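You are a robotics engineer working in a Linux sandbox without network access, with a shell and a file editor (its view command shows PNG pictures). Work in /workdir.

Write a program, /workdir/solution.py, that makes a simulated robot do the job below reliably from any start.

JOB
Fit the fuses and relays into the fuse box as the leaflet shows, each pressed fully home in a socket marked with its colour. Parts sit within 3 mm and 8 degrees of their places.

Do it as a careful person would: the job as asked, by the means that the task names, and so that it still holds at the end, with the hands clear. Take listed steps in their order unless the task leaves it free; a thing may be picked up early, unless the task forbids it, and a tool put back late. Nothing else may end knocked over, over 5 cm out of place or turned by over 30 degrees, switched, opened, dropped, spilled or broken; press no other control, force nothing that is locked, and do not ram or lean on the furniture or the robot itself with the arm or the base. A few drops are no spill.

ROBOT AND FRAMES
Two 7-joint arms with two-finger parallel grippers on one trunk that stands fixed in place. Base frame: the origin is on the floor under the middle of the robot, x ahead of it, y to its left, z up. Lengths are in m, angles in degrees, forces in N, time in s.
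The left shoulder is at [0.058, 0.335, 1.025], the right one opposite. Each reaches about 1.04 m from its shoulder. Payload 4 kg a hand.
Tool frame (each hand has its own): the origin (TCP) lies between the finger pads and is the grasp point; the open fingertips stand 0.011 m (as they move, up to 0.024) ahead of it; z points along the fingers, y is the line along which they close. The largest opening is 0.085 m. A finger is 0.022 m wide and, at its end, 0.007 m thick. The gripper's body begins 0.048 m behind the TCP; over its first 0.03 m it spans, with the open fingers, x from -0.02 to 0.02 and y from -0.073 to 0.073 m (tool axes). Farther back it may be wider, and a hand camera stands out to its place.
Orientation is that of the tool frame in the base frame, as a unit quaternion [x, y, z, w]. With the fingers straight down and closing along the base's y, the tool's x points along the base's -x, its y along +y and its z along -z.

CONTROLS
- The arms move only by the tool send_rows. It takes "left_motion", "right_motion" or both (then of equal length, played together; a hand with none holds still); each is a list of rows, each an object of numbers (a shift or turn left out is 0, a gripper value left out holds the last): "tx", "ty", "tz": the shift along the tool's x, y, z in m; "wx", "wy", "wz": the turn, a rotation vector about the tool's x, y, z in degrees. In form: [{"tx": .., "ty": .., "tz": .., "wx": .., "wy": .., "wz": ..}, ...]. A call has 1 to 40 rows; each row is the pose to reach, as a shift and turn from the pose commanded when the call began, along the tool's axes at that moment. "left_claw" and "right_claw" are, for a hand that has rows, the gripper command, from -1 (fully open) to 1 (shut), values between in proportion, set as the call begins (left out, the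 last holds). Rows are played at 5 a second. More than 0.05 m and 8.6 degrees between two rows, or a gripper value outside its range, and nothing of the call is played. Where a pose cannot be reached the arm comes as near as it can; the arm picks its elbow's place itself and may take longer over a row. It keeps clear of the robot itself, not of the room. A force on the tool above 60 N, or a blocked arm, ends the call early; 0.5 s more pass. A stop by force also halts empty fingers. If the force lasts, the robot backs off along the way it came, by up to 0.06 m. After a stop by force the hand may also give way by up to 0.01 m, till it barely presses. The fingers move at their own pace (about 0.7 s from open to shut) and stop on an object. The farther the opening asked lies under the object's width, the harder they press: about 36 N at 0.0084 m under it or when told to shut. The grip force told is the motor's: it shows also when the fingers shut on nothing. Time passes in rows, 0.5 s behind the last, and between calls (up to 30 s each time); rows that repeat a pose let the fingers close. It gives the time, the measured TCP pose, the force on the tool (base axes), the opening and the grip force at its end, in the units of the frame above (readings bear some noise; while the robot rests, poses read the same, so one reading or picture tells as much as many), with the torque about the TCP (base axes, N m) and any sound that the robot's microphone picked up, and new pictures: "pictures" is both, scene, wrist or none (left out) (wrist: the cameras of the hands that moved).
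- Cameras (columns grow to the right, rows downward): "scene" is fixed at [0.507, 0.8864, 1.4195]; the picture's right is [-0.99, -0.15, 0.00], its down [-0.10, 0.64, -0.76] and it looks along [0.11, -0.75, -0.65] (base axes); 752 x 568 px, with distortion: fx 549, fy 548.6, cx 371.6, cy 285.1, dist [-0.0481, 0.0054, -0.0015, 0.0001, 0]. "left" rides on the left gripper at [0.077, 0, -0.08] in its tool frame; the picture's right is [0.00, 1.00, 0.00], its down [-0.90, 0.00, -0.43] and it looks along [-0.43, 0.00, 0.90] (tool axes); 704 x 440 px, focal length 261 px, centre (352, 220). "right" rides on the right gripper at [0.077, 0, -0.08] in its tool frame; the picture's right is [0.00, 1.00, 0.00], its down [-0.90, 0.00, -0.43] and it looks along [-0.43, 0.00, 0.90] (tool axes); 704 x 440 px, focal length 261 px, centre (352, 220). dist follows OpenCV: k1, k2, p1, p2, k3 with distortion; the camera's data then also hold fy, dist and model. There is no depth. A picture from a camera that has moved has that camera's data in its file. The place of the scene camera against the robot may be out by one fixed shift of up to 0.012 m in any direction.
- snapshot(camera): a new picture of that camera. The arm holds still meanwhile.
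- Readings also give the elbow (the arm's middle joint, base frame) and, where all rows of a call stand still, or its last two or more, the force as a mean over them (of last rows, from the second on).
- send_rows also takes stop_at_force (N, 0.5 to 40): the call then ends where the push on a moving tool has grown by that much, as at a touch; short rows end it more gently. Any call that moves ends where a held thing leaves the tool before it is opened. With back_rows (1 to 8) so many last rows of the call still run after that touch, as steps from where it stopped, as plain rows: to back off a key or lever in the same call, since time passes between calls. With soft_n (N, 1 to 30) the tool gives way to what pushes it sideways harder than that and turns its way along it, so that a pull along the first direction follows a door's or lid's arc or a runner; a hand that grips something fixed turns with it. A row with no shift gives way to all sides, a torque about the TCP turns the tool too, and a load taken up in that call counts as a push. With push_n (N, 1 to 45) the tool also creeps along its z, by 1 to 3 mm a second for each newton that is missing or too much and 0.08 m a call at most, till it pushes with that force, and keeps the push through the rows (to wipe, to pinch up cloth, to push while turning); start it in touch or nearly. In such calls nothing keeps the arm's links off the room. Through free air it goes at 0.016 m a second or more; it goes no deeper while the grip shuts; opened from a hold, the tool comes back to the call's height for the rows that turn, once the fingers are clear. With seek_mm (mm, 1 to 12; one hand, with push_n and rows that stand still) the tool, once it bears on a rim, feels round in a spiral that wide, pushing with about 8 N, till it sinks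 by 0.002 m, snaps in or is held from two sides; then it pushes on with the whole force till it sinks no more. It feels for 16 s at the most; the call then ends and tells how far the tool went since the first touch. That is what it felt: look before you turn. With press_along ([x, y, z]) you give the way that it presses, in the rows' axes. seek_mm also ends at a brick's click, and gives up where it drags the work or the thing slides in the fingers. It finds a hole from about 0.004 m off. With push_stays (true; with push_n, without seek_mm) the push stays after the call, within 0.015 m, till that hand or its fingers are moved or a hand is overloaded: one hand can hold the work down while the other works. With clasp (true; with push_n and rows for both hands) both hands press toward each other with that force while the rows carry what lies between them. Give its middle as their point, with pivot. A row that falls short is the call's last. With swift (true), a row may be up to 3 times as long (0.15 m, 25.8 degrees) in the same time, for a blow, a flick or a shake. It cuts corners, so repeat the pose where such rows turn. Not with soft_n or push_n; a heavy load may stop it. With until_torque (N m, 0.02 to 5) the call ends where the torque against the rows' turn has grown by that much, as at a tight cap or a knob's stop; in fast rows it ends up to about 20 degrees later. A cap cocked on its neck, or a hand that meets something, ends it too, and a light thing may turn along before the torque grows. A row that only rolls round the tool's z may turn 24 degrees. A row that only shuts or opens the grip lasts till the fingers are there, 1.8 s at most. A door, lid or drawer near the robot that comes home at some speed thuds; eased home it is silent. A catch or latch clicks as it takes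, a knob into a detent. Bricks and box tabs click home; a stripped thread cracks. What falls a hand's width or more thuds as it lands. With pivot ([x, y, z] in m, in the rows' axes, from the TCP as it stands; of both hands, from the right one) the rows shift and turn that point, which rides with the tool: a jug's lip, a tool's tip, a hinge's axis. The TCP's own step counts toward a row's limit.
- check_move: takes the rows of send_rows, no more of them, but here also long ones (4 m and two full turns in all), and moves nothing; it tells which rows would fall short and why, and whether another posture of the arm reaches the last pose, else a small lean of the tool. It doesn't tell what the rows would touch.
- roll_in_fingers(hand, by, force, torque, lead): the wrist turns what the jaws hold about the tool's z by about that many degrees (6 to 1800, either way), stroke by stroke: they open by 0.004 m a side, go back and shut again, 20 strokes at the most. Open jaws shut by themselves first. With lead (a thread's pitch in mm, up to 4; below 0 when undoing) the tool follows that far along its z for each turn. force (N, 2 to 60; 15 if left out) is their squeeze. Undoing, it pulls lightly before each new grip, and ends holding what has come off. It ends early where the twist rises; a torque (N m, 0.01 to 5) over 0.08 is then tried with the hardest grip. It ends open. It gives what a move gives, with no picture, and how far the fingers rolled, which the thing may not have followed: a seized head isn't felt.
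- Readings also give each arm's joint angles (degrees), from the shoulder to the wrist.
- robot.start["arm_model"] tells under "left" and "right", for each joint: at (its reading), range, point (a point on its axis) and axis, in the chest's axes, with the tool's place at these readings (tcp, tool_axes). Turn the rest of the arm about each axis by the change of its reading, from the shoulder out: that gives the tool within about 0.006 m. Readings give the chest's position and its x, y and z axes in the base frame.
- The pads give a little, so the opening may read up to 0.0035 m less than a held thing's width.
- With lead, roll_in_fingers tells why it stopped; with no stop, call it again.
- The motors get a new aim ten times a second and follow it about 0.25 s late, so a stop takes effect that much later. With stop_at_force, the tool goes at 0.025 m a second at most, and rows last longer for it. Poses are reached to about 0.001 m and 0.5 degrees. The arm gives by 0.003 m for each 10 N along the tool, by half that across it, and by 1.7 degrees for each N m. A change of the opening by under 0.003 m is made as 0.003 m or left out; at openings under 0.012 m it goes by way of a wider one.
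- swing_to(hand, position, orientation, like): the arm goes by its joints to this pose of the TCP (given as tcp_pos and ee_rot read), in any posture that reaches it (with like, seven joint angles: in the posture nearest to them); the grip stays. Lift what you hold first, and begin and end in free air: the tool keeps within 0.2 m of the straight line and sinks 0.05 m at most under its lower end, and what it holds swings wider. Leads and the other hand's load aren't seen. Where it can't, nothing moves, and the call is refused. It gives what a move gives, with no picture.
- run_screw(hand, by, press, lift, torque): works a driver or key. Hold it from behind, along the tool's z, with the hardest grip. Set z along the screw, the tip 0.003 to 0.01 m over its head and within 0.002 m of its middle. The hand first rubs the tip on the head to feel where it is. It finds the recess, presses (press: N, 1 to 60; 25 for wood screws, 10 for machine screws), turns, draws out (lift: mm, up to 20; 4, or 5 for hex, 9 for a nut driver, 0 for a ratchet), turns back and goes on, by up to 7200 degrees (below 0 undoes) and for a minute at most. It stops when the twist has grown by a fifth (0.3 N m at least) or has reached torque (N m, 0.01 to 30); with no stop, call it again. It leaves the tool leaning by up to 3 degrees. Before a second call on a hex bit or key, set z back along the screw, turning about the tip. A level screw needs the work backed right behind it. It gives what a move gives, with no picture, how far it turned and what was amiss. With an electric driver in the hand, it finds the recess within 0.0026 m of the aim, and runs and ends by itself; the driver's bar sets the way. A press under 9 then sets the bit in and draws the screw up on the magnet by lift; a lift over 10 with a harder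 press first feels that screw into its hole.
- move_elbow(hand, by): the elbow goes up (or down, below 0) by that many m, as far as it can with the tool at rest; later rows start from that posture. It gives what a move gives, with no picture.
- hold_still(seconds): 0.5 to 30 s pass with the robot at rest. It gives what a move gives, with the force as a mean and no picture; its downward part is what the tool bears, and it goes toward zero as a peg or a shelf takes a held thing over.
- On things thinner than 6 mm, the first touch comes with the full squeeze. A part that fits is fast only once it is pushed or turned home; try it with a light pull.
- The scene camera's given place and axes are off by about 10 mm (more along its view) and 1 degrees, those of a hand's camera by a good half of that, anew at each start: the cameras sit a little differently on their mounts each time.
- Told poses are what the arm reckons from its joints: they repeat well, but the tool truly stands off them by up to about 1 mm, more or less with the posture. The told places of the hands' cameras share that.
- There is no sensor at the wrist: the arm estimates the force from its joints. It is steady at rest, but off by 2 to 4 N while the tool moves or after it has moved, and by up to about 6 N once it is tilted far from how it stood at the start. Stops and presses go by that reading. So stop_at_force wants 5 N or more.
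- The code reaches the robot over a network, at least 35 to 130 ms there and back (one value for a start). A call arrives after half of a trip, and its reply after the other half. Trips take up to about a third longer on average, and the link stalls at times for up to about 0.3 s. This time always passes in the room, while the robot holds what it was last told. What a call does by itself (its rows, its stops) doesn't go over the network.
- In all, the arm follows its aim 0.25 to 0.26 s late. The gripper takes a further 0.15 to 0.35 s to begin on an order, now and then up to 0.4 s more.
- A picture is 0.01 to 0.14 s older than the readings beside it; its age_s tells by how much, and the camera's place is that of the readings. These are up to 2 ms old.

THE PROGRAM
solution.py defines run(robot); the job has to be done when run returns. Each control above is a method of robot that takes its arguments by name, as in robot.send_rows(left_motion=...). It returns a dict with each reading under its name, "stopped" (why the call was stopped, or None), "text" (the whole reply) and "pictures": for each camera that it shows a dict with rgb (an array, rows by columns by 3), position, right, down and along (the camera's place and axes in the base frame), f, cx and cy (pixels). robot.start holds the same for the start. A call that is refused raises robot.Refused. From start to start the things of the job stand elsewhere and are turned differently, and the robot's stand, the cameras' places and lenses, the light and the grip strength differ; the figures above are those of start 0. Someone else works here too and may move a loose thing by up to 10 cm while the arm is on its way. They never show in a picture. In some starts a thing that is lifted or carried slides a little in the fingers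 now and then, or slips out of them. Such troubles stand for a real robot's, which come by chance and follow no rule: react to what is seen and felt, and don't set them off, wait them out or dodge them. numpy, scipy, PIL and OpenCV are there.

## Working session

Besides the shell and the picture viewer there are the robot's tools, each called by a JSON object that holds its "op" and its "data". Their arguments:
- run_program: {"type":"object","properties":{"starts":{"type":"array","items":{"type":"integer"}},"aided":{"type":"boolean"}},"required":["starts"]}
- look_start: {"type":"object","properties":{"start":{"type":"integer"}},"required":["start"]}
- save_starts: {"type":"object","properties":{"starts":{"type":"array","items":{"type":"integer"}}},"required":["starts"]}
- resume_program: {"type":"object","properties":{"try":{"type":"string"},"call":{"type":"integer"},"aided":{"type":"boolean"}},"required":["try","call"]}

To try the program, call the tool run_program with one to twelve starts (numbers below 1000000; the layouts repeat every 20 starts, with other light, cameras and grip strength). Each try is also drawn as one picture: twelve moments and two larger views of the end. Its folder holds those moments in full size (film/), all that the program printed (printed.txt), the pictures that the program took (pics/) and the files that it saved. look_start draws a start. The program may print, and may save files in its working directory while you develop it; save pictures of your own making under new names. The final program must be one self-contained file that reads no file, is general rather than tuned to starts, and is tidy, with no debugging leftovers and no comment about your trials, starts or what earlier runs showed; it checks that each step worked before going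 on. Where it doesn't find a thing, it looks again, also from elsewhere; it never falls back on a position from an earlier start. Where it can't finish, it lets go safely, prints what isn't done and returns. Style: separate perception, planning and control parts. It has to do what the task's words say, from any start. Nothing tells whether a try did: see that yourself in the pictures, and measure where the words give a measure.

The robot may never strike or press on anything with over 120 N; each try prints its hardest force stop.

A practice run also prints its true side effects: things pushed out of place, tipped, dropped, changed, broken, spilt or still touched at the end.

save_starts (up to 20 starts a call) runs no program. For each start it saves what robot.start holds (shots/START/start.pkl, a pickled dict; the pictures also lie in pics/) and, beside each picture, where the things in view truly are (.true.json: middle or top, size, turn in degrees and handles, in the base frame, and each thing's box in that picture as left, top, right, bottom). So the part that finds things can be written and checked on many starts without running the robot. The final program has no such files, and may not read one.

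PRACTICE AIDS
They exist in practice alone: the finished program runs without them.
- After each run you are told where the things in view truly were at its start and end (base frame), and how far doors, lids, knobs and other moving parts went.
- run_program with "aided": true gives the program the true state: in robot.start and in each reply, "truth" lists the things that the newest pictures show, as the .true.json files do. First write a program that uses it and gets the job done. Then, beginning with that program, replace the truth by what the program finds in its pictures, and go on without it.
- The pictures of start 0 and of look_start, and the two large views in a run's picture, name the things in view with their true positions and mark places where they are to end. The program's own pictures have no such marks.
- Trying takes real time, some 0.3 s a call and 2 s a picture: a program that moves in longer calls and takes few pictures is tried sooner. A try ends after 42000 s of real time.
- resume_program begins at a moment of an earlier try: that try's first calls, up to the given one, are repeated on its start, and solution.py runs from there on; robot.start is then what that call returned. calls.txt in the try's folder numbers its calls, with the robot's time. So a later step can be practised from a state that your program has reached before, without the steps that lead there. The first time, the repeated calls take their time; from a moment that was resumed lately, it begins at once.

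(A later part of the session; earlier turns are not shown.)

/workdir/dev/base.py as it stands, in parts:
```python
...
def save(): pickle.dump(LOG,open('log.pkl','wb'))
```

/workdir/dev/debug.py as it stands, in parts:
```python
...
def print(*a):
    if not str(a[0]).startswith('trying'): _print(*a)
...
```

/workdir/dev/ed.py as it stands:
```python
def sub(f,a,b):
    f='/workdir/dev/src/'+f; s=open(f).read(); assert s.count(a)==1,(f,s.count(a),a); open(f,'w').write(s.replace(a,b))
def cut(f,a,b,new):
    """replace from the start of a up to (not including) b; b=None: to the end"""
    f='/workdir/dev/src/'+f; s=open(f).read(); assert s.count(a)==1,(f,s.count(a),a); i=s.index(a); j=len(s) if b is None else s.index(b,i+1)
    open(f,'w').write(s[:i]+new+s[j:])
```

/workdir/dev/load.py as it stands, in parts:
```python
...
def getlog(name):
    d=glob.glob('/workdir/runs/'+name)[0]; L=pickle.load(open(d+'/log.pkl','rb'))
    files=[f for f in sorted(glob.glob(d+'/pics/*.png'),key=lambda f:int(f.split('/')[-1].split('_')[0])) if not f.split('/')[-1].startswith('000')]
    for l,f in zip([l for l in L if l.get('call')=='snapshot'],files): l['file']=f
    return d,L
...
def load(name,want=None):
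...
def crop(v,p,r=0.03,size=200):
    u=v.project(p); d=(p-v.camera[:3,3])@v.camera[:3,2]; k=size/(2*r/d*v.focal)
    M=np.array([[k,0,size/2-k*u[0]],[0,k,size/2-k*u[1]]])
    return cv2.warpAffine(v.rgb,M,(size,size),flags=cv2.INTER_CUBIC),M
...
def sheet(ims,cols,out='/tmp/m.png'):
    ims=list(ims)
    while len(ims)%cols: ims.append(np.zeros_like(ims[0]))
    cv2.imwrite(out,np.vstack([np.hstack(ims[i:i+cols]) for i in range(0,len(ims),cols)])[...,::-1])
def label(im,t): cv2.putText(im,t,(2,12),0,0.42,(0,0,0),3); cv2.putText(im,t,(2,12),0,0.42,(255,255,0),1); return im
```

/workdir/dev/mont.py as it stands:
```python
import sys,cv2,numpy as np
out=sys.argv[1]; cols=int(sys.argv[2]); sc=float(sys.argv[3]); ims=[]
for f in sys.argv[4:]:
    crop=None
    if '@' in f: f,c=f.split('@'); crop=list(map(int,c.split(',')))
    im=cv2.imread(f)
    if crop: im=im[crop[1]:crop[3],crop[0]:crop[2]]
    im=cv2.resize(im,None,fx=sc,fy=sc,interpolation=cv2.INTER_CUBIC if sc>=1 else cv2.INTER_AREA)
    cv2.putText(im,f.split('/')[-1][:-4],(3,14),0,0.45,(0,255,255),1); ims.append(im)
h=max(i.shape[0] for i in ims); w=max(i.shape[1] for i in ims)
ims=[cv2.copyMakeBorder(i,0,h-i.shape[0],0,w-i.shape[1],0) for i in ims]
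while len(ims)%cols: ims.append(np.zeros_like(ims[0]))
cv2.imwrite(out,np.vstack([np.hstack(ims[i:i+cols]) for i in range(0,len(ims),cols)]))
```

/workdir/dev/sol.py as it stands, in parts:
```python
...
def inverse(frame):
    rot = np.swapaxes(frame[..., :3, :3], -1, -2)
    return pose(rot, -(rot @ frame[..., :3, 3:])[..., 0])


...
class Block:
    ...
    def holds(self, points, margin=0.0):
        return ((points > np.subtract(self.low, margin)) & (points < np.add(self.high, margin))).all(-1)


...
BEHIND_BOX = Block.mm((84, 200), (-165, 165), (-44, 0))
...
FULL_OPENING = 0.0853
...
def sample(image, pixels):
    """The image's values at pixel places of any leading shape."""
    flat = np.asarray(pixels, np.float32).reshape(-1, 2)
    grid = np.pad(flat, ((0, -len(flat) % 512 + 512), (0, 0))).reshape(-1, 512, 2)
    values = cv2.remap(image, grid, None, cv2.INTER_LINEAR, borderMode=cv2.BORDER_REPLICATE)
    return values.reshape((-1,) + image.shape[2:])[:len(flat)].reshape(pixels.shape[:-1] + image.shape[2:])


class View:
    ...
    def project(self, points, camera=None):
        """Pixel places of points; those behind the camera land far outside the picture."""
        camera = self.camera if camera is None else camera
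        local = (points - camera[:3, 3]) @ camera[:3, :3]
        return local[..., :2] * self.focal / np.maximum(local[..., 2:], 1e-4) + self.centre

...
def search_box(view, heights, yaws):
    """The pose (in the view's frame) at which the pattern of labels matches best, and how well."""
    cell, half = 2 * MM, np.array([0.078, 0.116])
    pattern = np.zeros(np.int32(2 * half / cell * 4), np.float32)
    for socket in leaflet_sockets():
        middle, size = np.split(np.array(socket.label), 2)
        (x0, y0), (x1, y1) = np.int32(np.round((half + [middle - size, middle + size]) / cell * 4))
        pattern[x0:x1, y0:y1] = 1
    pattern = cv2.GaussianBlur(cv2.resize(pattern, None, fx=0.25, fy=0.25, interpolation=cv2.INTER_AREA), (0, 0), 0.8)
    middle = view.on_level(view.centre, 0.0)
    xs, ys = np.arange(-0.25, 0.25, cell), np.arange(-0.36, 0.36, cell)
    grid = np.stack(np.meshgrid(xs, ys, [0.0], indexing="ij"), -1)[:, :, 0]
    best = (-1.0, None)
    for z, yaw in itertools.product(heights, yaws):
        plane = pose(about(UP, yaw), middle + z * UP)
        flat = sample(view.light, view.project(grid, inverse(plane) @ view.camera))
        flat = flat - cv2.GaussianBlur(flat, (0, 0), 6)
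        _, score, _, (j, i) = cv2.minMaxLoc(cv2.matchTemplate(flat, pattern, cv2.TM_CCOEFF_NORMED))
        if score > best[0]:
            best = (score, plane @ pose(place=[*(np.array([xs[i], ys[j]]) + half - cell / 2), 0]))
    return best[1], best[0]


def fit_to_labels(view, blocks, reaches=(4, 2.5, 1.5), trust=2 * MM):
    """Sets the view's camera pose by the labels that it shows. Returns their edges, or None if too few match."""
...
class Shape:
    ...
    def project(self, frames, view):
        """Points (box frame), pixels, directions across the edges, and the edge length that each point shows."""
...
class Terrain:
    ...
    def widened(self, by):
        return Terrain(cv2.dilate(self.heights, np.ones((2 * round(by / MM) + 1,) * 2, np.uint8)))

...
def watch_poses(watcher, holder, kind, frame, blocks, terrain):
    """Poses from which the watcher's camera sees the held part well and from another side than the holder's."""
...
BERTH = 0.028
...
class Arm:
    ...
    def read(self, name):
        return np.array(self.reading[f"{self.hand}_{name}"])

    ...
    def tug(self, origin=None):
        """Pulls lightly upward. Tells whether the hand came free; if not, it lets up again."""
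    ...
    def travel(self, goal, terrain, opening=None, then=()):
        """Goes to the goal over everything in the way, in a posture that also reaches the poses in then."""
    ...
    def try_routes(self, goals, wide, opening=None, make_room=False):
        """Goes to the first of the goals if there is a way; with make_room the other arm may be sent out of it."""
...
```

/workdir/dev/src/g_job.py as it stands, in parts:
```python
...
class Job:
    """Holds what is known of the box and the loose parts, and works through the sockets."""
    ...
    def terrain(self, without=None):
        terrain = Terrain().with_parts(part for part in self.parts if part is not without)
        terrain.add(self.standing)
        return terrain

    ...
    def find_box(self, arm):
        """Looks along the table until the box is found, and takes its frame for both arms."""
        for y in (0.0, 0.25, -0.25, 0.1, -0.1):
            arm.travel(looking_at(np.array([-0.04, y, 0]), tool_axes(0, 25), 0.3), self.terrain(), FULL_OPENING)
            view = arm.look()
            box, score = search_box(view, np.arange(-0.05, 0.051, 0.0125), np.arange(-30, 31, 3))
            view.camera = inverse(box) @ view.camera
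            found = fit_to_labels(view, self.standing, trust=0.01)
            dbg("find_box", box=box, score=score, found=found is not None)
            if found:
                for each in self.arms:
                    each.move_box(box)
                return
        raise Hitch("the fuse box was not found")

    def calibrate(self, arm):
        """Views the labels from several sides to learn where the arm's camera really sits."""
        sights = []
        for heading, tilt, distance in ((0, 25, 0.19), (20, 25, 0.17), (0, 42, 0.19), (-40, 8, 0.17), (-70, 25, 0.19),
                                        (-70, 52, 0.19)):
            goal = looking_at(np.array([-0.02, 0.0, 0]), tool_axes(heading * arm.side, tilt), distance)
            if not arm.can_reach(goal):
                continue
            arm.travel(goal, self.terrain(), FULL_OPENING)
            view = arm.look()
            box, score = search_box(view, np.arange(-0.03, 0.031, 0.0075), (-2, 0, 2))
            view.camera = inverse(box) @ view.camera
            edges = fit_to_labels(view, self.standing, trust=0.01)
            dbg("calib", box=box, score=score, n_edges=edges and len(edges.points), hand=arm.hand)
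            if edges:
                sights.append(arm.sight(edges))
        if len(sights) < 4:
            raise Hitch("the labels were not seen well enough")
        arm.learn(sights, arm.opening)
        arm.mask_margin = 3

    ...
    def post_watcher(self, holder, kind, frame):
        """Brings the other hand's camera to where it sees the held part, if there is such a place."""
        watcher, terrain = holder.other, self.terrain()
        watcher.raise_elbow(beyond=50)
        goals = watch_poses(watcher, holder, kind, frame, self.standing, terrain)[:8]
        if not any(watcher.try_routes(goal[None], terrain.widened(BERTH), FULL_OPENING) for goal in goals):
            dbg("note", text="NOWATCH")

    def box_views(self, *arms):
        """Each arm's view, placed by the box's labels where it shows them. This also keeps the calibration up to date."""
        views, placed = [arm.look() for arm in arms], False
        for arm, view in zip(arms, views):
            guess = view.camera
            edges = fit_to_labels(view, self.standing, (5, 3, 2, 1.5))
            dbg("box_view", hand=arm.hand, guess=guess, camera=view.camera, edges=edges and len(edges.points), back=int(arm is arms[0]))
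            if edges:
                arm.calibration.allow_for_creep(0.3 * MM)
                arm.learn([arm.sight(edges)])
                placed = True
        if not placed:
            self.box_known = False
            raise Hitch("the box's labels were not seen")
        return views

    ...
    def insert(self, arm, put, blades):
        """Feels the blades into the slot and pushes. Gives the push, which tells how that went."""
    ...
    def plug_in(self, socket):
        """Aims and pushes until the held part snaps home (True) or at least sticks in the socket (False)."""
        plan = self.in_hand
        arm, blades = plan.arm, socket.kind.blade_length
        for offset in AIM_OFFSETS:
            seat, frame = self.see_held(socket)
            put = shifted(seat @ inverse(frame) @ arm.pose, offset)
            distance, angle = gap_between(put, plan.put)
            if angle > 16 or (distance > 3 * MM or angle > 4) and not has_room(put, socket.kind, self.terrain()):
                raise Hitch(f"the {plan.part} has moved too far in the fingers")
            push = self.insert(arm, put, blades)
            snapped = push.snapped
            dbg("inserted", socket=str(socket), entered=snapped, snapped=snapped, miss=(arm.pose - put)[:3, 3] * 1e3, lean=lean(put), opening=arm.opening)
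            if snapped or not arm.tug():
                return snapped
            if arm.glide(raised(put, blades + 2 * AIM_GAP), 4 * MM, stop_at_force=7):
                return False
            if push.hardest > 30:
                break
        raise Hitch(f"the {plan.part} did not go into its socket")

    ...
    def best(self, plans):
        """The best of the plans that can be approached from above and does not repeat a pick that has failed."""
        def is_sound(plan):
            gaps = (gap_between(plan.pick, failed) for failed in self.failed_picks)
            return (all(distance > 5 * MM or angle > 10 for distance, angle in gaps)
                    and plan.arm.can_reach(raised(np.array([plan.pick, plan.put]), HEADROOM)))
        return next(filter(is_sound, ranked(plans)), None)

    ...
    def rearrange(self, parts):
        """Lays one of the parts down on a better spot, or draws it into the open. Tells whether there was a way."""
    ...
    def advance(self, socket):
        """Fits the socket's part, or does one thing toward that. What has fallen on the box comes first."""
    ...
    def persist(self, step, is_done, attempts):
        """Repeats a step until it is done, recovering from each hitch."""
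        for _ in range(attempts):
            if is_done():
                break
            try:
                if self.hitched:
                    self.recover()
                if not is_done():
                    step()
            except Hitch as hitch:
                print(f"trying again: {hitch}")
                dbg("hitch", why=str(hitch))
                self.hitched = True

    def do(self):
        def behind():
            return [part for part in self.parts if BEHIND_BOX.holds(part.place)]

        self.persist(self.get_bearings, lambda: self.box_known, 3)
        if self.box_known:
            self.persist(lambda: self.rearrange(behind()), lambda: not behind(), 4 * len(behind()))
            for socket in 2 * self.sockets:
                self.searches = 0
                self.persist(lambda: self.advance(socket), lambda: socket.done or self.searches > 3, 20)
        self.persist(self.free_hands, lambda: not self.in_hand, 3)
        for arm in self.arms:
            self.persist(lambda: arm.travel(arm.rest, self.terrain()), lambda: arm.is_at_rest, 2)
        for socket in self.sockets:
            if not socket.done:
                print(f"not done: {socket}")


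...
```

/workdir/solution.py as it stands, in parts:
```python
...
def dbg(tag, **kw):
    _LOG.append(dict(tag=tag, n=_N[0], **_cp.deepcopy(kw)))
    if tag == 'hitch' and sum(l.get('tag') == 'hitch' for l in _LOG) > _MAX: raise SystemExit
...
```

View /workdir/start0/pics/000_scene.png

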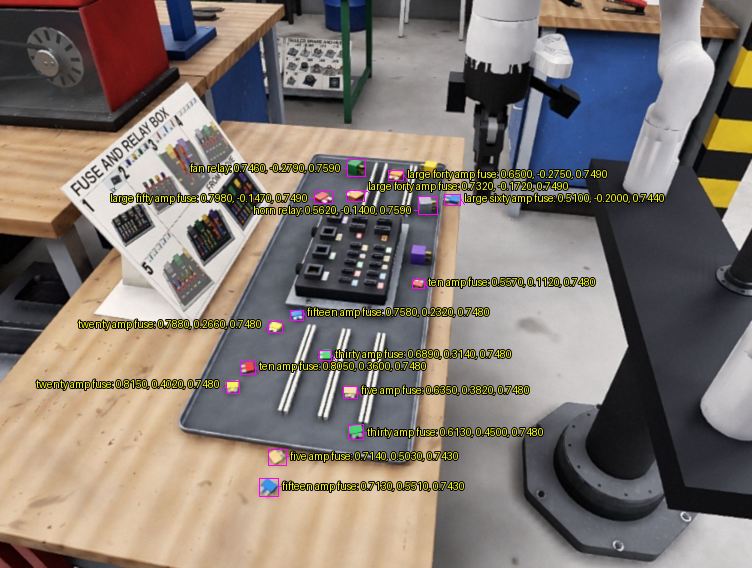

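View /workdir/runs/021_start306/film.png

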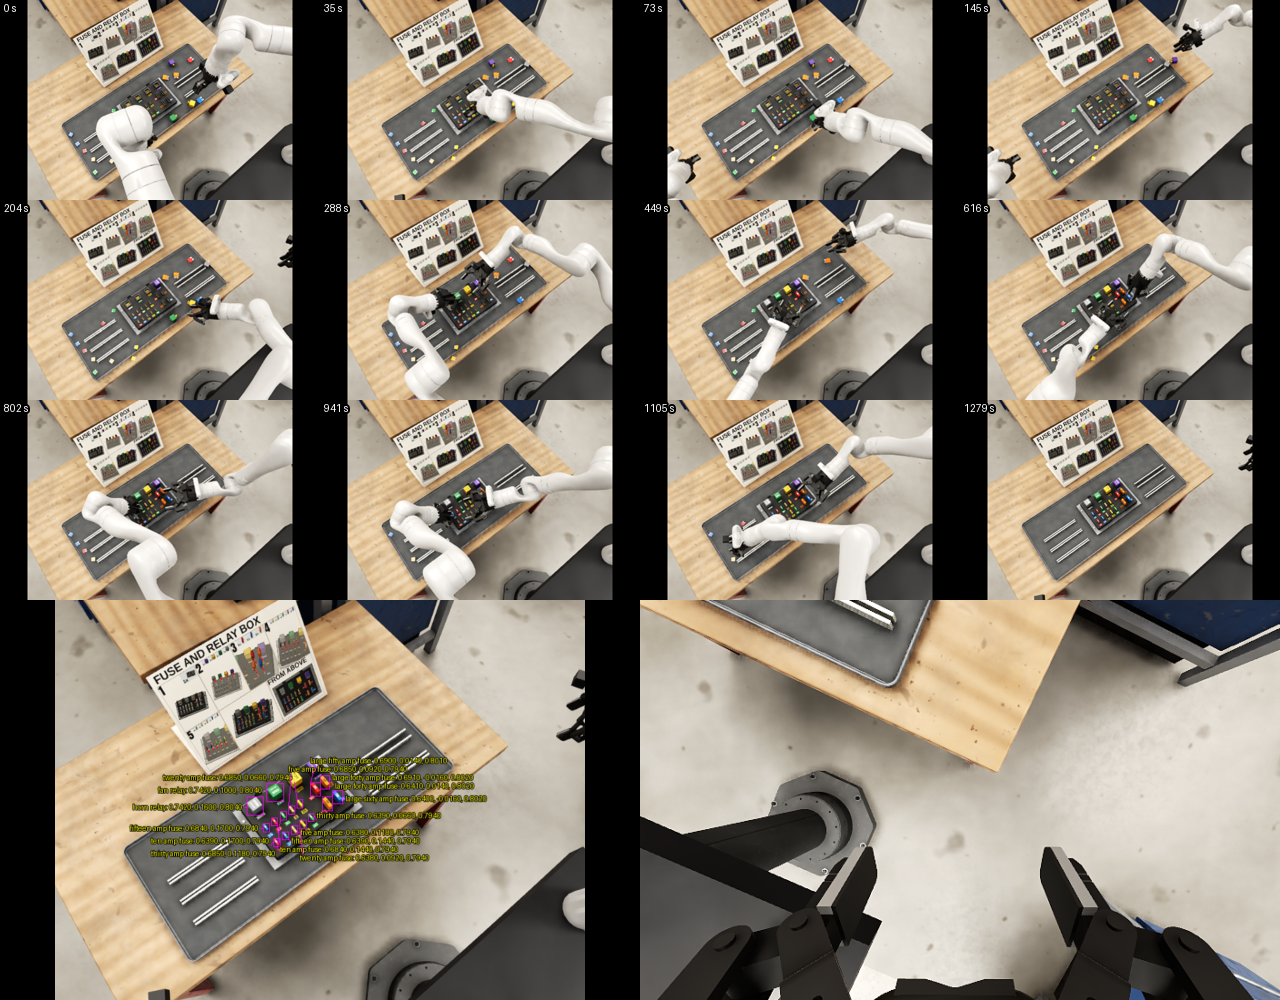

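```bash
cd /workdir && ls runs | head -60; ls runs/001_start0/pics runs/002_start0/pics runs/003_start0/pics 2>/dev/null | head -120; ls pics | head
```

```text
002_start0
003_start0
004_start0
005_start0
007_start1
007_start3
008_start1
008_start10
008_start12
008_start16
008_start18
008_start19
008_start3
008_start5
008_start6
008_start7
009_start0
009_start11
009_start13
009_start14
009_start15
009_start17
009_start2
009_start4
009_start8
009_start9
010_start0
011_start0
012_start0
013_start0
013_start13
013_start4
013_start9
014_start0
014_start13
014_start14
014_start16
014_start2
014_start4
014_start6
014_start9
015_start1
015_start10
015_start11
015_start12
015_start15
015_start17
015_start3
015_start5
015_start7
015_start8
016_start3
017_start3
018_start101
018_start105
018_start107
018_start108
018_start110
018_start111
018_start112
runs/002_start0/pics:
000_left.json
000_left.png
000_right.json
000_right.png
000_scene.json
000_scene.png
004_left.json
004_left.png
006_left.json
006_left.png
008_left.json
008_left.png
010_left.json
010_left.png
013_left.json
013_left.png
015_left.json
015_left.png
017_left.json
017_left.png
020_left.json
020_left.png
022_left.json
022_left.png
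025_left.json
025_left.png
029_right.json
029_right.png
031_right.json
031_right.png
033_right.json
033_right.png
036_right.json
036_right.png
038_right.json
038_right.png

runs/003_start0/pics:
000_left.json
000_left.png
000_right.json
000_right.png
000_scene.json
000_scene.png
005_left.json
005_left.png
007_left.json
007_left.png
010_left.json
010_left.png
012_left.json
012_left.png
015_left.json
015_left.png
017_left.json
017_left.png
025_left.json
025_left.png
028_left.json
028_left.png
034_left.json
034_left.png
037_left.json
037_left.png
041_left.json
041_left.png
044_left.json
044_left.png
047_left.json
047_left.png
054_left.json
054_left.png
060_left.json
060_left.png
066_left.json
066_left.png
069_left.json
069_left.png
073_left.json
073_left.png
076_left.json
076_left.png
079_left.json
079_left.png
086_left.json
086_left.png
092_left.json
092_left.png
098_left.json
098_left.png
106_right.json
106_right.png
109_right.json
109_right.png
111_right.json
111_right.png
113_right.json
113_right.png
115_right.json
115_right.png
118_right.json
118_right.png
125_right.json
125_right.png
128_right.json
128_right.png
134_right.json
134_right.png
137_right.json
137_right.png
140_right.json
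140_right.png
143_right.json
143_right.png
146_right.json
146_right.png
152_right.json
152_right.png
158_right.json
```

```bash
cd /workdir && python3 dev/mont.py /tmp/m.png 4 0.5 runs/002_start0/pics/0[0-3][1-9]_*.png runs/002_start0/pics/0[1-3]0_*.png; ls runs/002_start0/pics/0[0-3][1-9]_*.png runs/002_start0/pics/0[1-3]0_*.png
```

```text
runs/002_start0/pics/004_left.png
runs/002_start0/pics/006_left.png
runs/002_start0/pics/008_left.png
runs/002_start0/pics/010_left.png
runs/002_start0/pics/013_left.png
runs/002_start0/pics/015_left.png
runs/002_start0/pics/017_left.png
runs/002_start0/pics/020_left.png
runs/002_start0/pics/022_left.png
runs/002_start0/pics/025_left.png
runs/002_start0/pics/029_right.png
runs/002_start0/pics/031_right.png
runs/002_start0/pics/033_right.png
runs/002_start0/pics/036_right.png
runs/002_start0/pics/038_right.png
```

View /tmp/m.png

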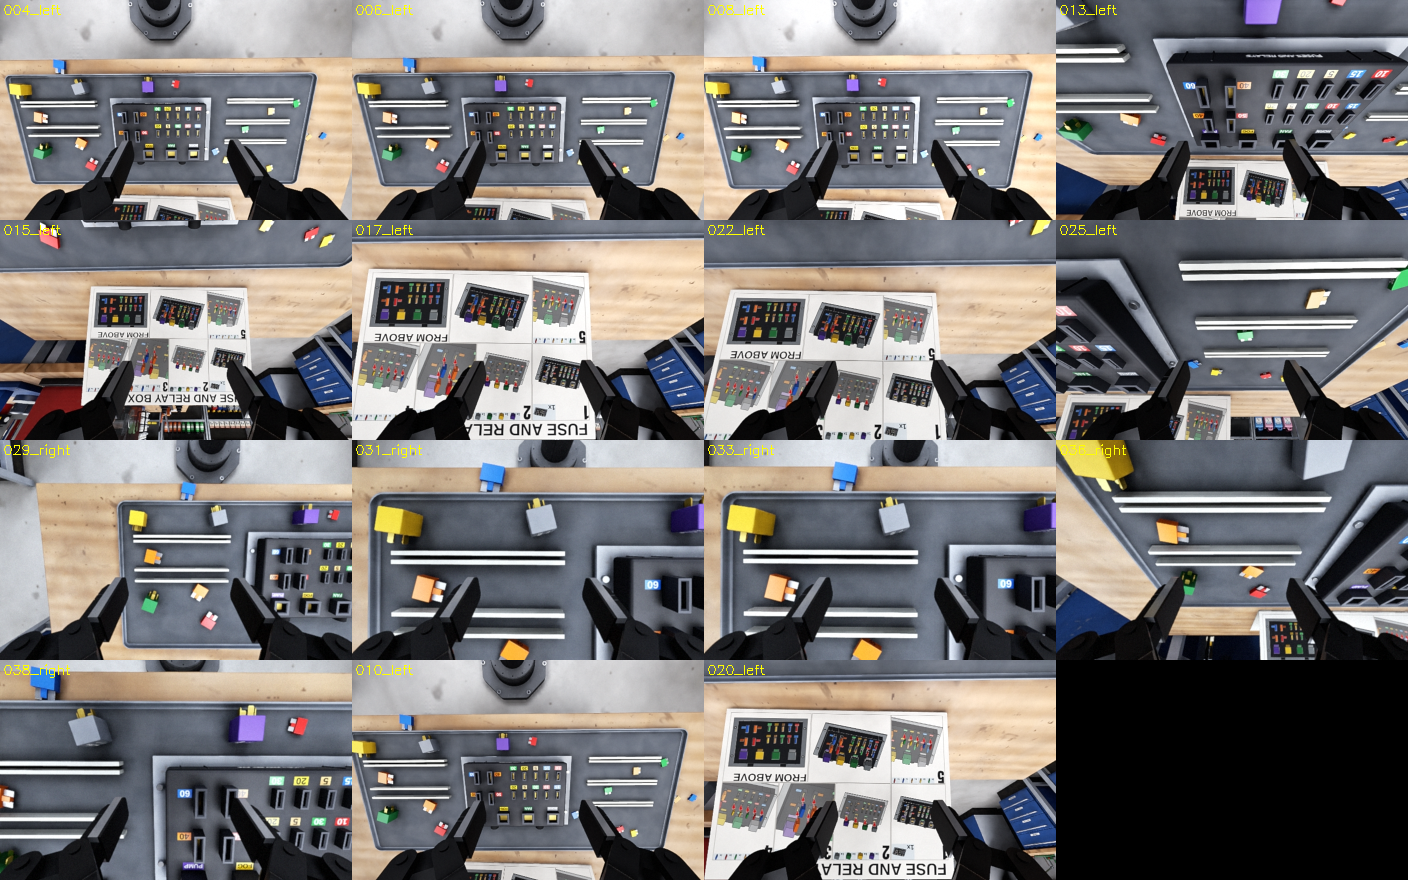

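```bash
cd /workdir && python3 - <<'E'
from PIL import Image
a=Image.open('runs/002_start0/pics/020_left.png').rotate(180)
w,h=a.size
a=a.crop((190,0,704,360)).resize((1542,1080),Image.LANCZOS)
a.save('/tmp/m.png')
E
ls runs/021_start306/pics | tail -12
```

```text
958_left.json
958_left.png
961_left.json
961_left.png
973_left.json
973_left.png
974_right.json
974_right.png
983_left.json
983_left.png
984_right.json
984_right.png
```

View /tmp/m.png

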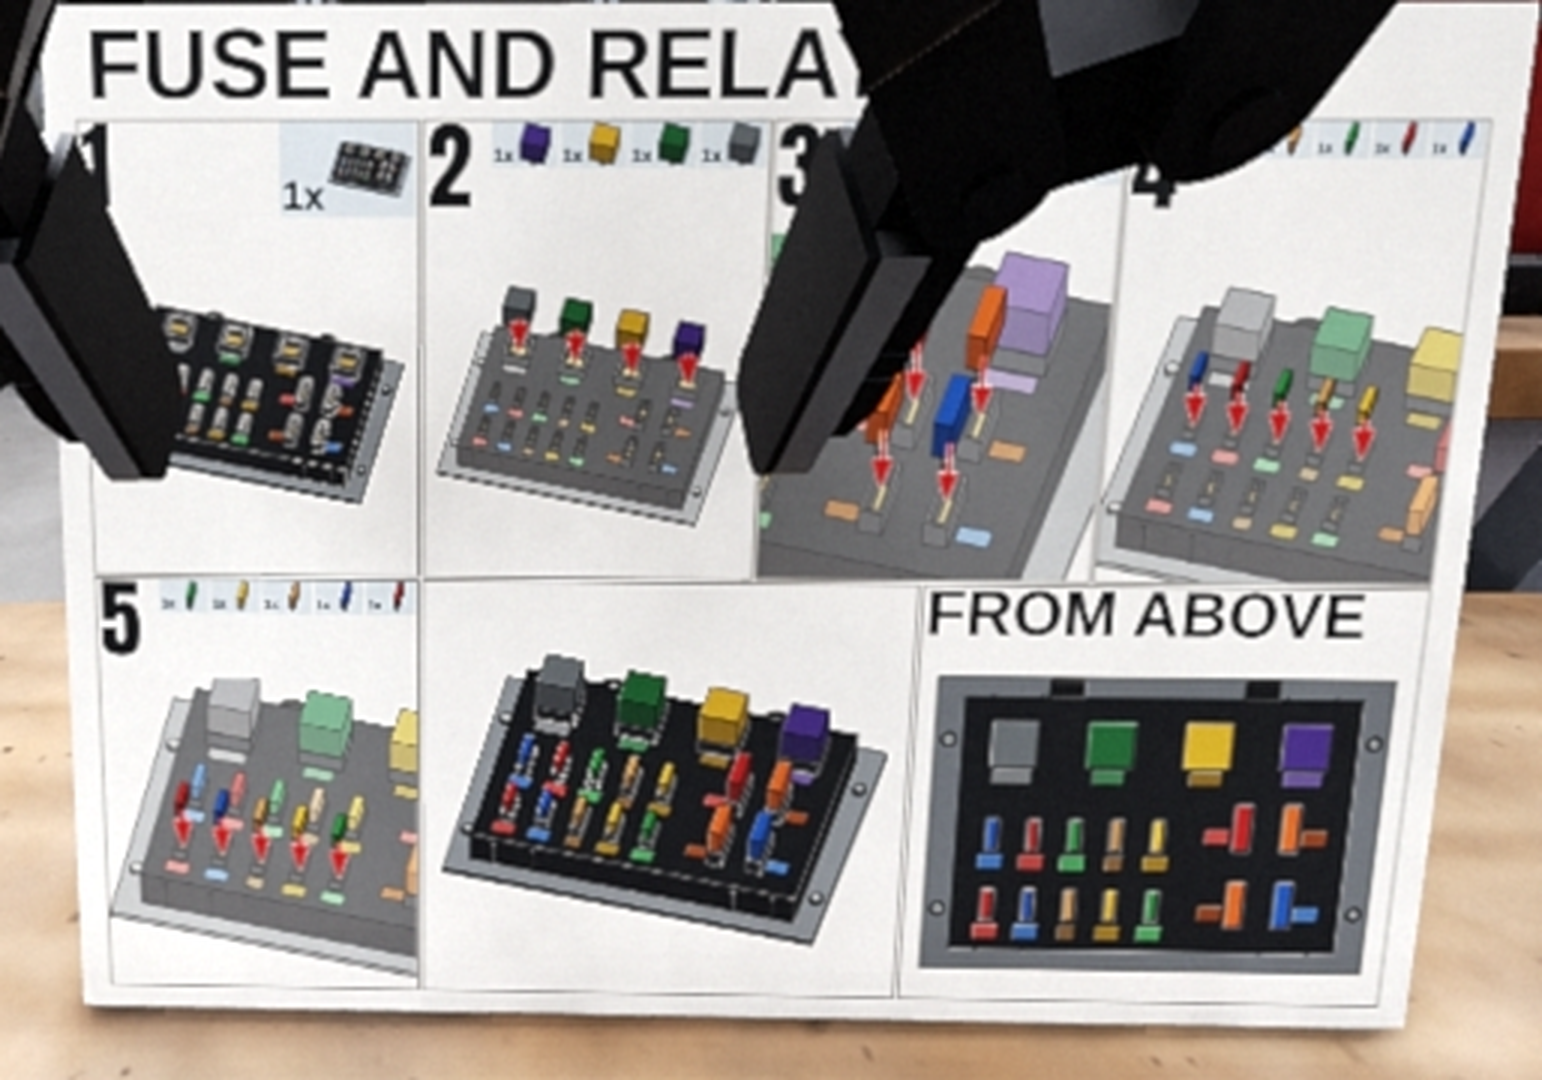

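```bash
cd /workdir && export OMP_NUM_THREADS=1 OPENBLAS_NUM_THREADS=1; cat dev/load.py | head -60; cat dev/ed.py; cat dev/bad.sh; sed -n 1,60p dev/fin.py
```

```text
import sys,pickle,glob,json,time; sys.path.insert(0,'/workdir/dev')
from sol import *
import sol
sol.dbg=lambda *a,**k:None
np.set_printoptions(suppress=True,linewidth=180,precision=1)
def getlog(name):
    d=glob.glob('/workdir/runs/'+name)[0]; L=pickle.load(open(d+'/log.pkl','rb'))
    files=[f for f in sorted(glob.glob(d+'/pics/*.png'),key=lambda f:int(f.split('/')[-1].split('_')[0])) if not f.split('/')[-1].startswith('000')]
    for l,f in zip([l for l in L if l.get('call')=='snapshot'],files): l['file']=f
    return d,L
class Fake:
    def __init__(s,start): s.start=start
    def snapshot(s,camera):
        p=dict(s.l['reply']['pictures'][camera]); p['rgb']=cv2.imread(s.l['file'])[...,::-1].copy(); return {'pictures':{camera:p}}
def load(name,want=None):
    d,L=getlog(name); fake=Fake(L[0]['reply']); job=Job(fake); arms={a.hand:a for a in job.arms}
    def old(a,mount,base):
        a.calibration=Calibration(base); d=inverse(CAMERA_IN_TOOL)@mount; a.calibration.state[:6]=np.r_[d[:3,3],turn_of(d[:3,:3])]; a.chain.base=base; a.mask_margin=3
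    def new(l):
        a=arms[l['hand']]; a.calibration.state=l['state']; a.calibration.guessed_base=l['guessed']; a.chain.base=a.calibration.frames()[1]; a.mask_margin=3
    for l in L:
        if l.get('tag')=='calibrated': old(arms[l['hand']],l['mount'],l['base'])
    seen=set()
    for l in L:
        if l.get('tag')=='learn' and l['state'].any() and l['hand'] not in seen: new(l); seen.add(l['hand'])
    V=[]
    for i,l in enumerate(L):
        if l.get('tag')=='learn' and l['state'].any(): new(l)
        if l.get('call') in('send_rows','swing_to','hold_still'):
            for a in arms.values():
                if a.hand+'_motion' in l['args'] or l['args'].get('hand')==a.hand: a.reading=l['reply']
        if l.get('call')=='snapshot' and 'file' in l and (want is None or l['n'] in want):
            fake.l=l; a=arms[l['args']['camera']]; v=a.look(); v.tag=L[i+1].get('tag') if i+1<len(L) else None; v.hand=a.hand; v.n=l['n']; v.tool=a.pose; v.opening=a.opening; V.append(v)
    return job,V
NAMES={'ten amp fuse':(SMALL,'red'),'fifteen amp fuse':(SMALL,'blue'),'five amp fuse':(SMALL,'tan'),'twenty amp fuse':(SMALL,'yellow'),'thirty amp fuse':(SMALL,'green'),'large forty amp fuse':(LARGE,'orange'),'large sixty amp fuse':(LARGE,'blue'),'large fifty amp fuse':(LARGE,'red'),'horn relay':(RELAY,'grey'),'fan relay':(RELAY,'green'),'fog relay':(RELAY,'yellow'),'pump relay':(RELAY,'purple')}
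def truth(start,base):
    T={}
    for cam in('scene','left','right'):
        for t in json.load(open(f'/workdir/shots/{start%20}/pics/000_{cam}.true.json'))['things']:
            if t['name'] in NAMES: T[(t['name'],tuple(np.round(t['centre'],2)))]=t
    return [dict(kind=NAMES[t['name']][0],colour=NAMES[t['name']][1],c=apply(base,np.array([t['centre']]))[0],yaw=t['yaw'],tilt=t.get('tilt',0)) for t in T.values()]
def crop(v,p,r=0.03,size=200):
    u=v.project(p); d=(p-v.camera[:3,3])@v.camera[:3,2]; k=size/(2*r/d*v.focal)
    M=np.array([[k,0,size/2-k*u[0]],[0,k,size/2-k*u[1]]])
    return cv2.warpAffine(v.rgb,M,(size,size),flags=cv2.INTER_CUBIC),M
def draw(im,M,v,kind,frame,col=(255,0,255)):
    for b in (kind.body,)+kind.blades:
        u=v.project(apply(frame,b.corners))@M[:,:2].T+M[:,2]
        if b is kind.body:
            for i in range(8):
                for k in(1,2,4):
                    if i&k==0: cv2.line(im,tuple(np.int32(u[i]*16)),tuple(np.int32(u[i|k]*16)),col,1,cv2.LINE_AA,4)
        else: cv2.polylines(im,[cv2.convexHull(np.int32(u*16))],True,(0,255,255),1,cv2.LINE_AA,4)
def sheet(ims,cols,out='/tmp/m.png'):
    ims=list(ims)
    while len(ims)%cols: ims.append(np.zeros_like(ims[0]))
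    cv2.imwrite(out,np.vstack([np.hstack(ims[i:i+cols]) for i in range(0,len(ims),cols)])[...,::-1])
def label(im,t): cv2.putText(im,t,(2,12),0,0.42,(0,0,0),3); cv2.putText(im,t,(2,12),0,0.42,(255,255,0),1); return im
def sub(f,a,b):
    f='/workdir/dev/src/'+f; s=open(f).read(); assert s.count(a)==1,(f,s.count(a),a); open(f,'w').write(s.replace(a,b))
def cut(f,a,b,new):
    """replace from the start of a up to (not including) b; b=None: to the end"""
    f='/workdir/dev/src/'+f; s=open(f).read(); assert s.count(a)==1,(f,s.count(a),a); i=s.index(a); j=len(s) if b is None else s.index(b,i+1)
    open(f,'w').write(s[:i]+new+s[j:])
for r in "$@"; do echo "== $r"; python3 /workdir/dev/evs.py $r | grep -e HITCH -e BLOCKED -e STOP -e PRESS -e DRAG -e WEAK -e DROPPED -e SURVEY | sed -E 's/ ELBOW[lr][0-9]+//g; s/ ~?-?[0-9]+\.[0-9]:-?[0-9]+//g' | cut -c1-${W:-480}; done
"""the first survey of each run through the current finder: errors and margins"""
import sys; sys.path.insert(0,'/workdir/dev')
from load import *
for d in sorted(sum((glob.glob('/workdir/runs/'+p) for p in sys.argv[1:]),[])):
    name=d.split('/')[-1]; L=getlog(name)[1]; n1=[l['n'] for l in L if l.get('tag')=='parts'][0]
    job,V=load(name,want={l['n'] for l in L if l.get('tag')=='survey' and l['n']<=n1})
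    for v in V: v.block([HOUSING,*job.standing])
    F=find_around_box(V,WORK_AREA,45)+find_on_box(V,job.sockets); P=name_parts(F,job.sockets)
    s=int(name.split('start')[1]); T=truth(s,job.arms[0].chain.base); out=[]
    for t in T:
        m=[p for p in P if np.linalg.norm(p.place-t['c'])<0.008]
        if not m or m[0].kind is not t['kind'] or m[0].colour!=t['colour']: out.append('MISS %s %s %s got %s'%(t['colour'],t['kind'].name,(t['c']*1e3).round(),[str(p) for p in m]))
    cost=lambda p,c:colour_cost(p.kind,c,p.paint)+50*(0.8-p.quality)
    worst=[]
    for p in P:
        J=[(cost(j,p.colour),j) for j in F if j not in P and j.kind is p.kind]
        if J: c,j=min(J,key=lambda x:x[0]); worst.append((c-cost(p,p.colour),str(p),p.quality,j.quality,(j.place*1e3).round().tolist()))
    worst.sort(); print(name[1:],len(P),'of',len(F),'minq %.2f'%min(p.quality for p in P),*out,'|',*['%s +%.0f (q%.2f vs %.2f at %s)'%(w[1],w[0],w[2],w[3],w[4]) for w in worst[:2]],flush=True)
    pickle.dump(dict(name=name,parts=[(p.kind.name,p.frame,p.quality,p.paint,p.colour) for p in P]),open(f'/workdir/dev/cache/{s%20}.pkl','wb'))
```

```bash
cd /workdir && export OMP_NUM_THREADS=1 OPENBLAS_NUM_THREADS=1; cat > dev/labs.py <<'E'
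import sys; sys.path.insert(0,'/workdir/dev')
from load import *
ims=[]
for lay in range(20):
    ds=[d for d in sorted(glob.glob('/workdir/runs/0[12]*_start*')) if int(d.split('start')[1])%20==lay and int(d.split('/')[-1][:3])>=18]
    if not ds: print('none',lay); continue
    name=ds[-1].split('/')[-1]; L=getlog(name)[1]
    ns=[l['n'] for l in L if l.get('tag')=='calib'][:1]
    job,V=load(name,want=set(ns)); v=V[0]
    xs,ys=np.arange(0.085,-0.085,-0.0008),np.arange(0.125,-0.125,-0.0008)
    g=np.stack(np.meshgrid(xs,ys,[0.0],indexing='ij'),-1)[:,:,0]
    im=np.uint8(sample(v.colour,v.project(g))).copy(); ims.append(label(im,name))
sheet(ims,5)
E
python3 dev/labs.py
```

```text
(no output)
```

View /tmp/m.png

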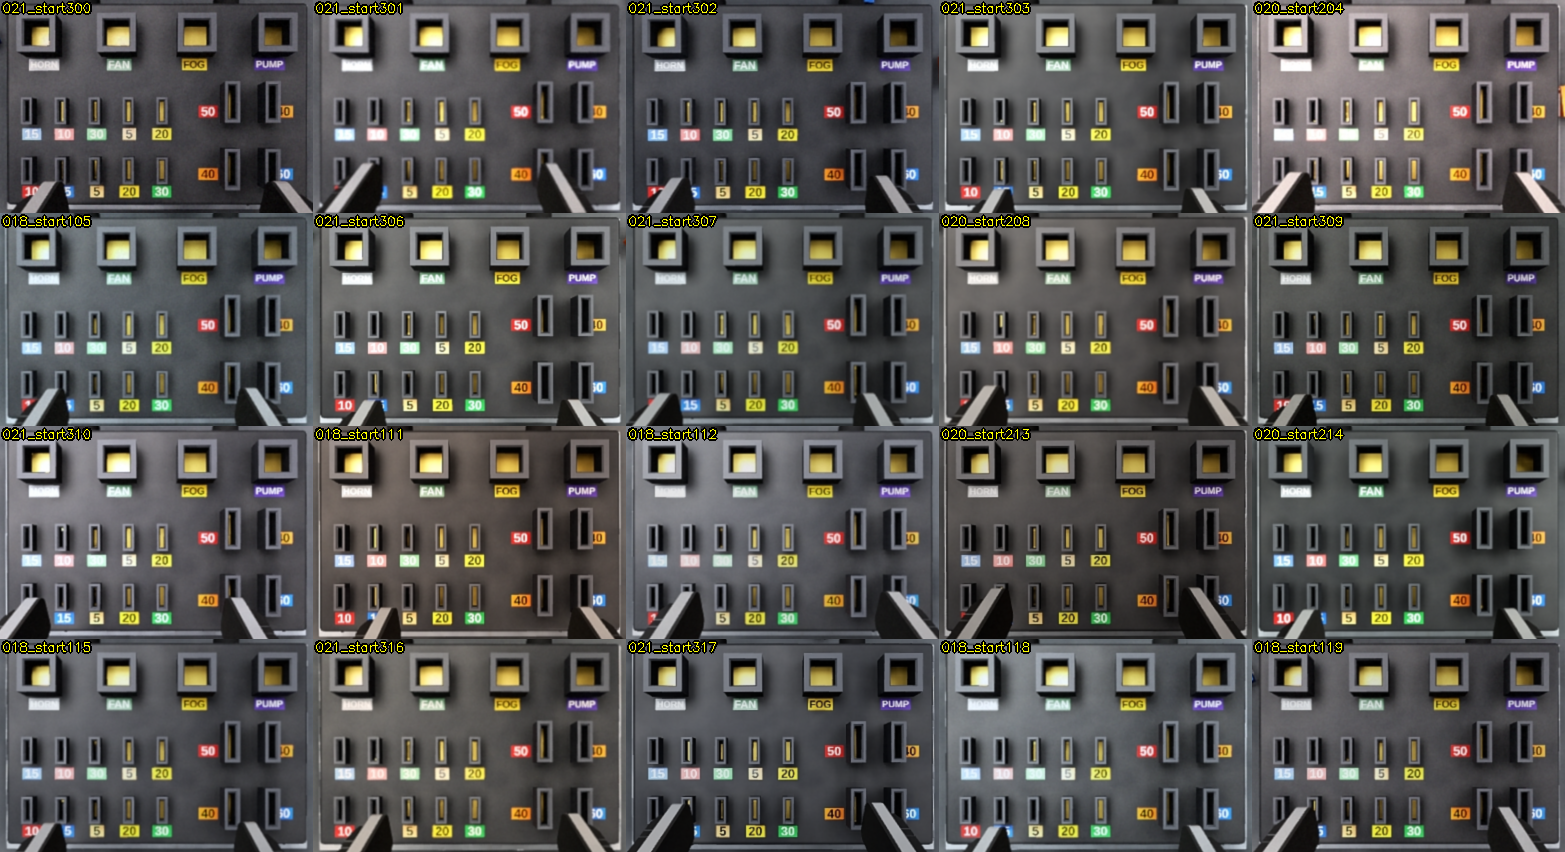

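```bash
cd /workdir && cp -r dev/src dev/src_021 && python3 - <<'E'
import sys; sys.path.insert(0,'dev')
from ed import *
sub('b_box.py','''"""The pose (in the view's frame) at which the pattern of labels matches best, and how well."""''','''"""The pose (in the view's frame) at which the pattern of labels matches best."""''')
sub('b_box.py',"    return best[1], best[0]\n","    return best[1]\n")
sub('g_job.py','''            box, score = search_box(view, np.arange(-0.05, 0.051, 0.0125), np.arange(-30, 31, 3))
            view.camera = inverse(box) @ view.camera
            found = fit_to_labels(view, self.standing, trust=0.01)
            dbg("find_box", box=box, score=score, found=found is not None)
            if found:
''','''            box = search_box(view, np.arange(-0.05, 0.051, 0.0125), np.arange(-30, 31, 3))
            view.camera = inverse(box) @ view.camera
            dbg("find_box", box=box, score=0, found=True)
            if fit_to_labels(view, self.standing, trust=0.01):
''')
sub('g_job.py','''            box, score = search_box(view, np.arange(-0.03, 0.031, 0.0075), (-2, 0, 2))
            view.camera = inverse(box) @ view.camera
            edges = fit_to_labels(view, self.standing, trust=0.01)
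            dbg("calib", box=box, score=score, n_edges''','''            box = search_box(view, np.arange(-0.03, 0.031, 0.0075), (-2, 0, 2))
            view.camera = inverse(box) @ view.camera
            edges = fit_to_labels(view, self.standing, trust=0.01)
            dbg("calib", box=box, score=0, n_edges''')
sub('g_job.py','''        goals = watch_poses(watcher, holder, kind, frame, self.standing, terrain)[:8]
        if not any(watcher.try_routes(goal[None], terrain.widened(BERTH), FULL_OPENING) for goal in goals):
            dbg("note", text="NOWATCH")
''','''        for goal in watch_poses(watcher, holder, kind, frame, self.standing, terrain)[:8]:
            if watcher.try_routes(goal[None], terrain.widened(BERTH), FULL_OPENING):
                return
        dbg("note", text="NOWATCH")
''')
sub('g_job.py',"            guess = view.camera\n","            guess = view.camera  # dbg\n")
sub('g_job.py','''            snapped = push.snapped
            dbg("inserted", socket=str(socket), entered=snapped, snapped=snapped,''','''            dbg("inserted", socket=str(socket), entered=push.snapped, snapped=push.snapped,''')
sub('g_job.py','''            if snapped or not arm.tug():
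                return snapped
''','''            if push.snapped or not arm.tug():
                return push.snapped
''')
sub('g_job.py','''        """Repeats a step until it is done, recovering from each hitch."""''','''        """Repeats a step until it is done, recovering from each hitch; a fit that breaks down counts as one."""''')
sub('g_job.py',"            except Hitch as hitch:\n","            except (Hitch, ValueError) as hitch:\n")
cut('g_job.py','    def do(self):',None,'''    def work(self):
        """Draws the parts out from behind the box, which the relays would wall in, then fills the sockets in order."""
        def behind():
            return [part for part in self.parts if BEHIND_BOX.holds(part.place)]

        self.persist(self.get_bearings, lambda: self.box_known, 3)
        if not self.box_known:
            return
        self.persist(lambda: self.rearrange(behind()), lambda: not behind(), 4 * len(behind()))
        for socket in 2 * self.sockets:
            self.searches = 0
            self.persist(lambda: self.advance(socket), lambda: socket.done or self.searches > 3, 20)

    def finish(self):
        """Lays down what is still held, takes the hands away and tells what is not done."""
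        self.persist(self.free_hands, lambda: not self.in_hand, 3)
        for arm in self.arms:
            self.persist(lambda: arm.travel(arm.rest, self.terrain()), lambda: arm.is_at_rest, 2)
        for socket in self.sockets:
            if not socket.done:
                print(f"not done: {socket}")


def run(robot):
    job = Job(robot)
    try:
        job.work()
    finally:
        job.finish()
''')
E
cat > dev/build.py <<'E'
import sys,glob,ast
files=sorted(glob.glob('/workdir/dev/src/*.py'))
src=''.join(open(f).read() for f in files)
open('/workdir/dev/sol.py','w').write(src)
if sys.argv[1:]:
    for extra in sys.argv[1:]: src+=open('/workdir/dev/%s.py'%extra).read()
else:
    drop=set()
    for n in ast.walk(ast.parse(src)):
        if isinstance(n,ast.Expr) and isinstance(n.value,ast.Call) and getattr(n.value.func,'id','')=='dbg': drop|=set(range(n.lineno,n.end_lineno+1))
    src=''.join(l for i,l in enumerate(src.splitlines(True),1) if i not in drop and not l.rstrip().endswith('# dbg'))
    assert 'dbg' not in src; compile(src,'solution.py','exec')
open('/workdir/solution.py','w').write(src)
print(len(src.splitlines()),'lines')
E
python3 dev/build.py; awk 'length>125' solution.py | wc -l; awk 'length>120' solution.py | wc -l; python3 -m pyflakes solution.py 2>&1 | head -3; grep -n '#' solution.py | grep -v '# ====' 
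```

```text
2363 lines
3
18
python3.13: No module named pyflakes
20:# Models: poses, parts, the box on its tray, the gripper
336:# Perception: pictures, the box, the cameras' mounts
599:# Perception: the parts
1080:# Planning: reach, clearance, grasps
1655:# Control: one arm
1911:# Control: the job
1953:    # ---- finding things
2049:    # ---- taking, laying down and drawing out
2129:    # ---- fitting
2228:    # ---- choosing and recovering
```

```bash
cd /workdir && cat > dev/lint.py <<'E'
import ast,re,collections
src=open('/workdir/solution.py').read(); t=ast.parse(src)
words=collections.Counter(n.id for n in ast.walk(t) if isinstance(n,ast.Name) and isinstance(n.ctx,ast.Load))
attrs=collections.Counter(n.attr for n in ast.walk(t) if isinstance(n,ast.Attribute) and isinstance(n.ctx,ast.Load))
for n in t.body:
    names=[]
    if isinstance(n,(ast.FunctionDef,ast.ClassDef)): names=[n.name]
    elif isinstance(n,ast.Assign): names=[x.id for y in n.targets for x in ast.walk(y) if isinstance(x,ast.Name)]
    elif isinstance(n,(ast.Import,ast.ImportFrom)): names=[(a.asname or a.name) for a in n.names]
    for x in names:
        if not words[x] and x!='run': print('unused global',x)
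    if isinstance(n,ast.ClassDef):
        for m in n.body:
            if isinstance(m,ast.FunctionDef) and not m.name.startswith('__') and not attrs[m.name]: print('unused method',n.name,m.name)
for n in ast.walk(t):
    if isinstance(n,ast.Attribute) and isinstance(n.ctx,ast.Store) and not attrs[n.attr]: print('unused attr',n.attr,n.lineno)
    if isinstance(n,ast.FunctionDef):
        loads={x.id for x in ast.walk(n) if isinstance(x,ast.Name) and isinstance(x.ctx,ast.Load)}
        stores={x.id for x in ast.walk(n) if isinstance(x,ast.Name) and isinstance(x.ctx,ast.Store)}|{a.arg for a in n.args.args}
        for x in stores-loads-{'_','self','cls'}: print('unused local',n.name,x)
for i,l in enumerate(src.splitlines(),1):
    if len(l)>120: print(i,len(l),l.strip())
E
python3 dev/lint.py
```

```text
unused attr skew 1386
750 121 wide = np.pad(np.where(free[..., None] > 0, image, np.nan), ((pad, pad), (pad, pad), (0, 0)), constant_values=np.nan)
791 122 frames = np.concatenate([shape.refine(levelled(kind, np.concatenate([frames, loose])), views, LEVEL, reaches), loose])
856 122 return (np.degrees(np.angle(seen * np.exp(-1j * np.radians(hue)))) / 12) ** 2 + ((abs(seen) - saturation) / 0.17) ** 2
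935 122 foreign = coloured[there] * ((tints[there] * np.exp(-1j * np.radians(own))).real < 0.6 * np.abs(tints[there]))
990 123 frames = moved[np.arange(len(moved)), fills.argmax(1)][np.argsort(-fills.max(1))[:max(len(moved) // 3, count)]]
1071 122 """How high over its seat the views show a part standing in the socket, and the share of its edges that confirm it."""
1345 125 for legs in itertools.product(rolling(start, stop)[:1] + chain.sweeps(joints, stop), rolling(stop, goals[0]))]
1417 127 """Of the grips among, those whose pads have room on a part at one of the frames, with that frame and the tool pose."""
1525 128 strain = np.maximum(arm.chain.strains(puts), arm.chain.strains(raised(puts, HEADROOM))) + 0.02 * np.abs(lean(puts) - 32)
1558 123 merits = grips.merits[grip] - 40 * grips.drops[grip] - 0.3 * arm.chain.strains(picks) - 0.003 * lean(picks)
1559 124 takes += [(merit, arm, grips, i, pick) for merit, i, pick in zip(merits, grip, picks) if np.isfinite(merit)]
1563 123 plans.append(Plan(arm, part, pick, put, grips.tools[i], grips.width, grips.width + room.spread, merit + worth))
1598 121 for (merit, pick, put), strain in zip(plans, arm.chain.strains(np.array([plan[1] for plan in plans]))))
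1722 121 return {f"{self.hand}_motion": [dict(zip(("tx", "ty", "tz", "wx", "wy", "wz"), row)) for row in values.tolist()]}
1767 121 """Has the robot itself press down with that force, which may be more than a Push can give, yielding sideways."""
2031 126 kept = [part for part in self.parts if not area.holds(part.place, -0.01) or len(nearest_views(part.place, views)) < 2]
2038 123 """Forgets a part so that it is looked for anew: at first near its place, and if that does not help, everywhere."""
2140 122 """Each arm's view, placed by the box's labels where it shows them. This also keeps the calibration up to date."""
```

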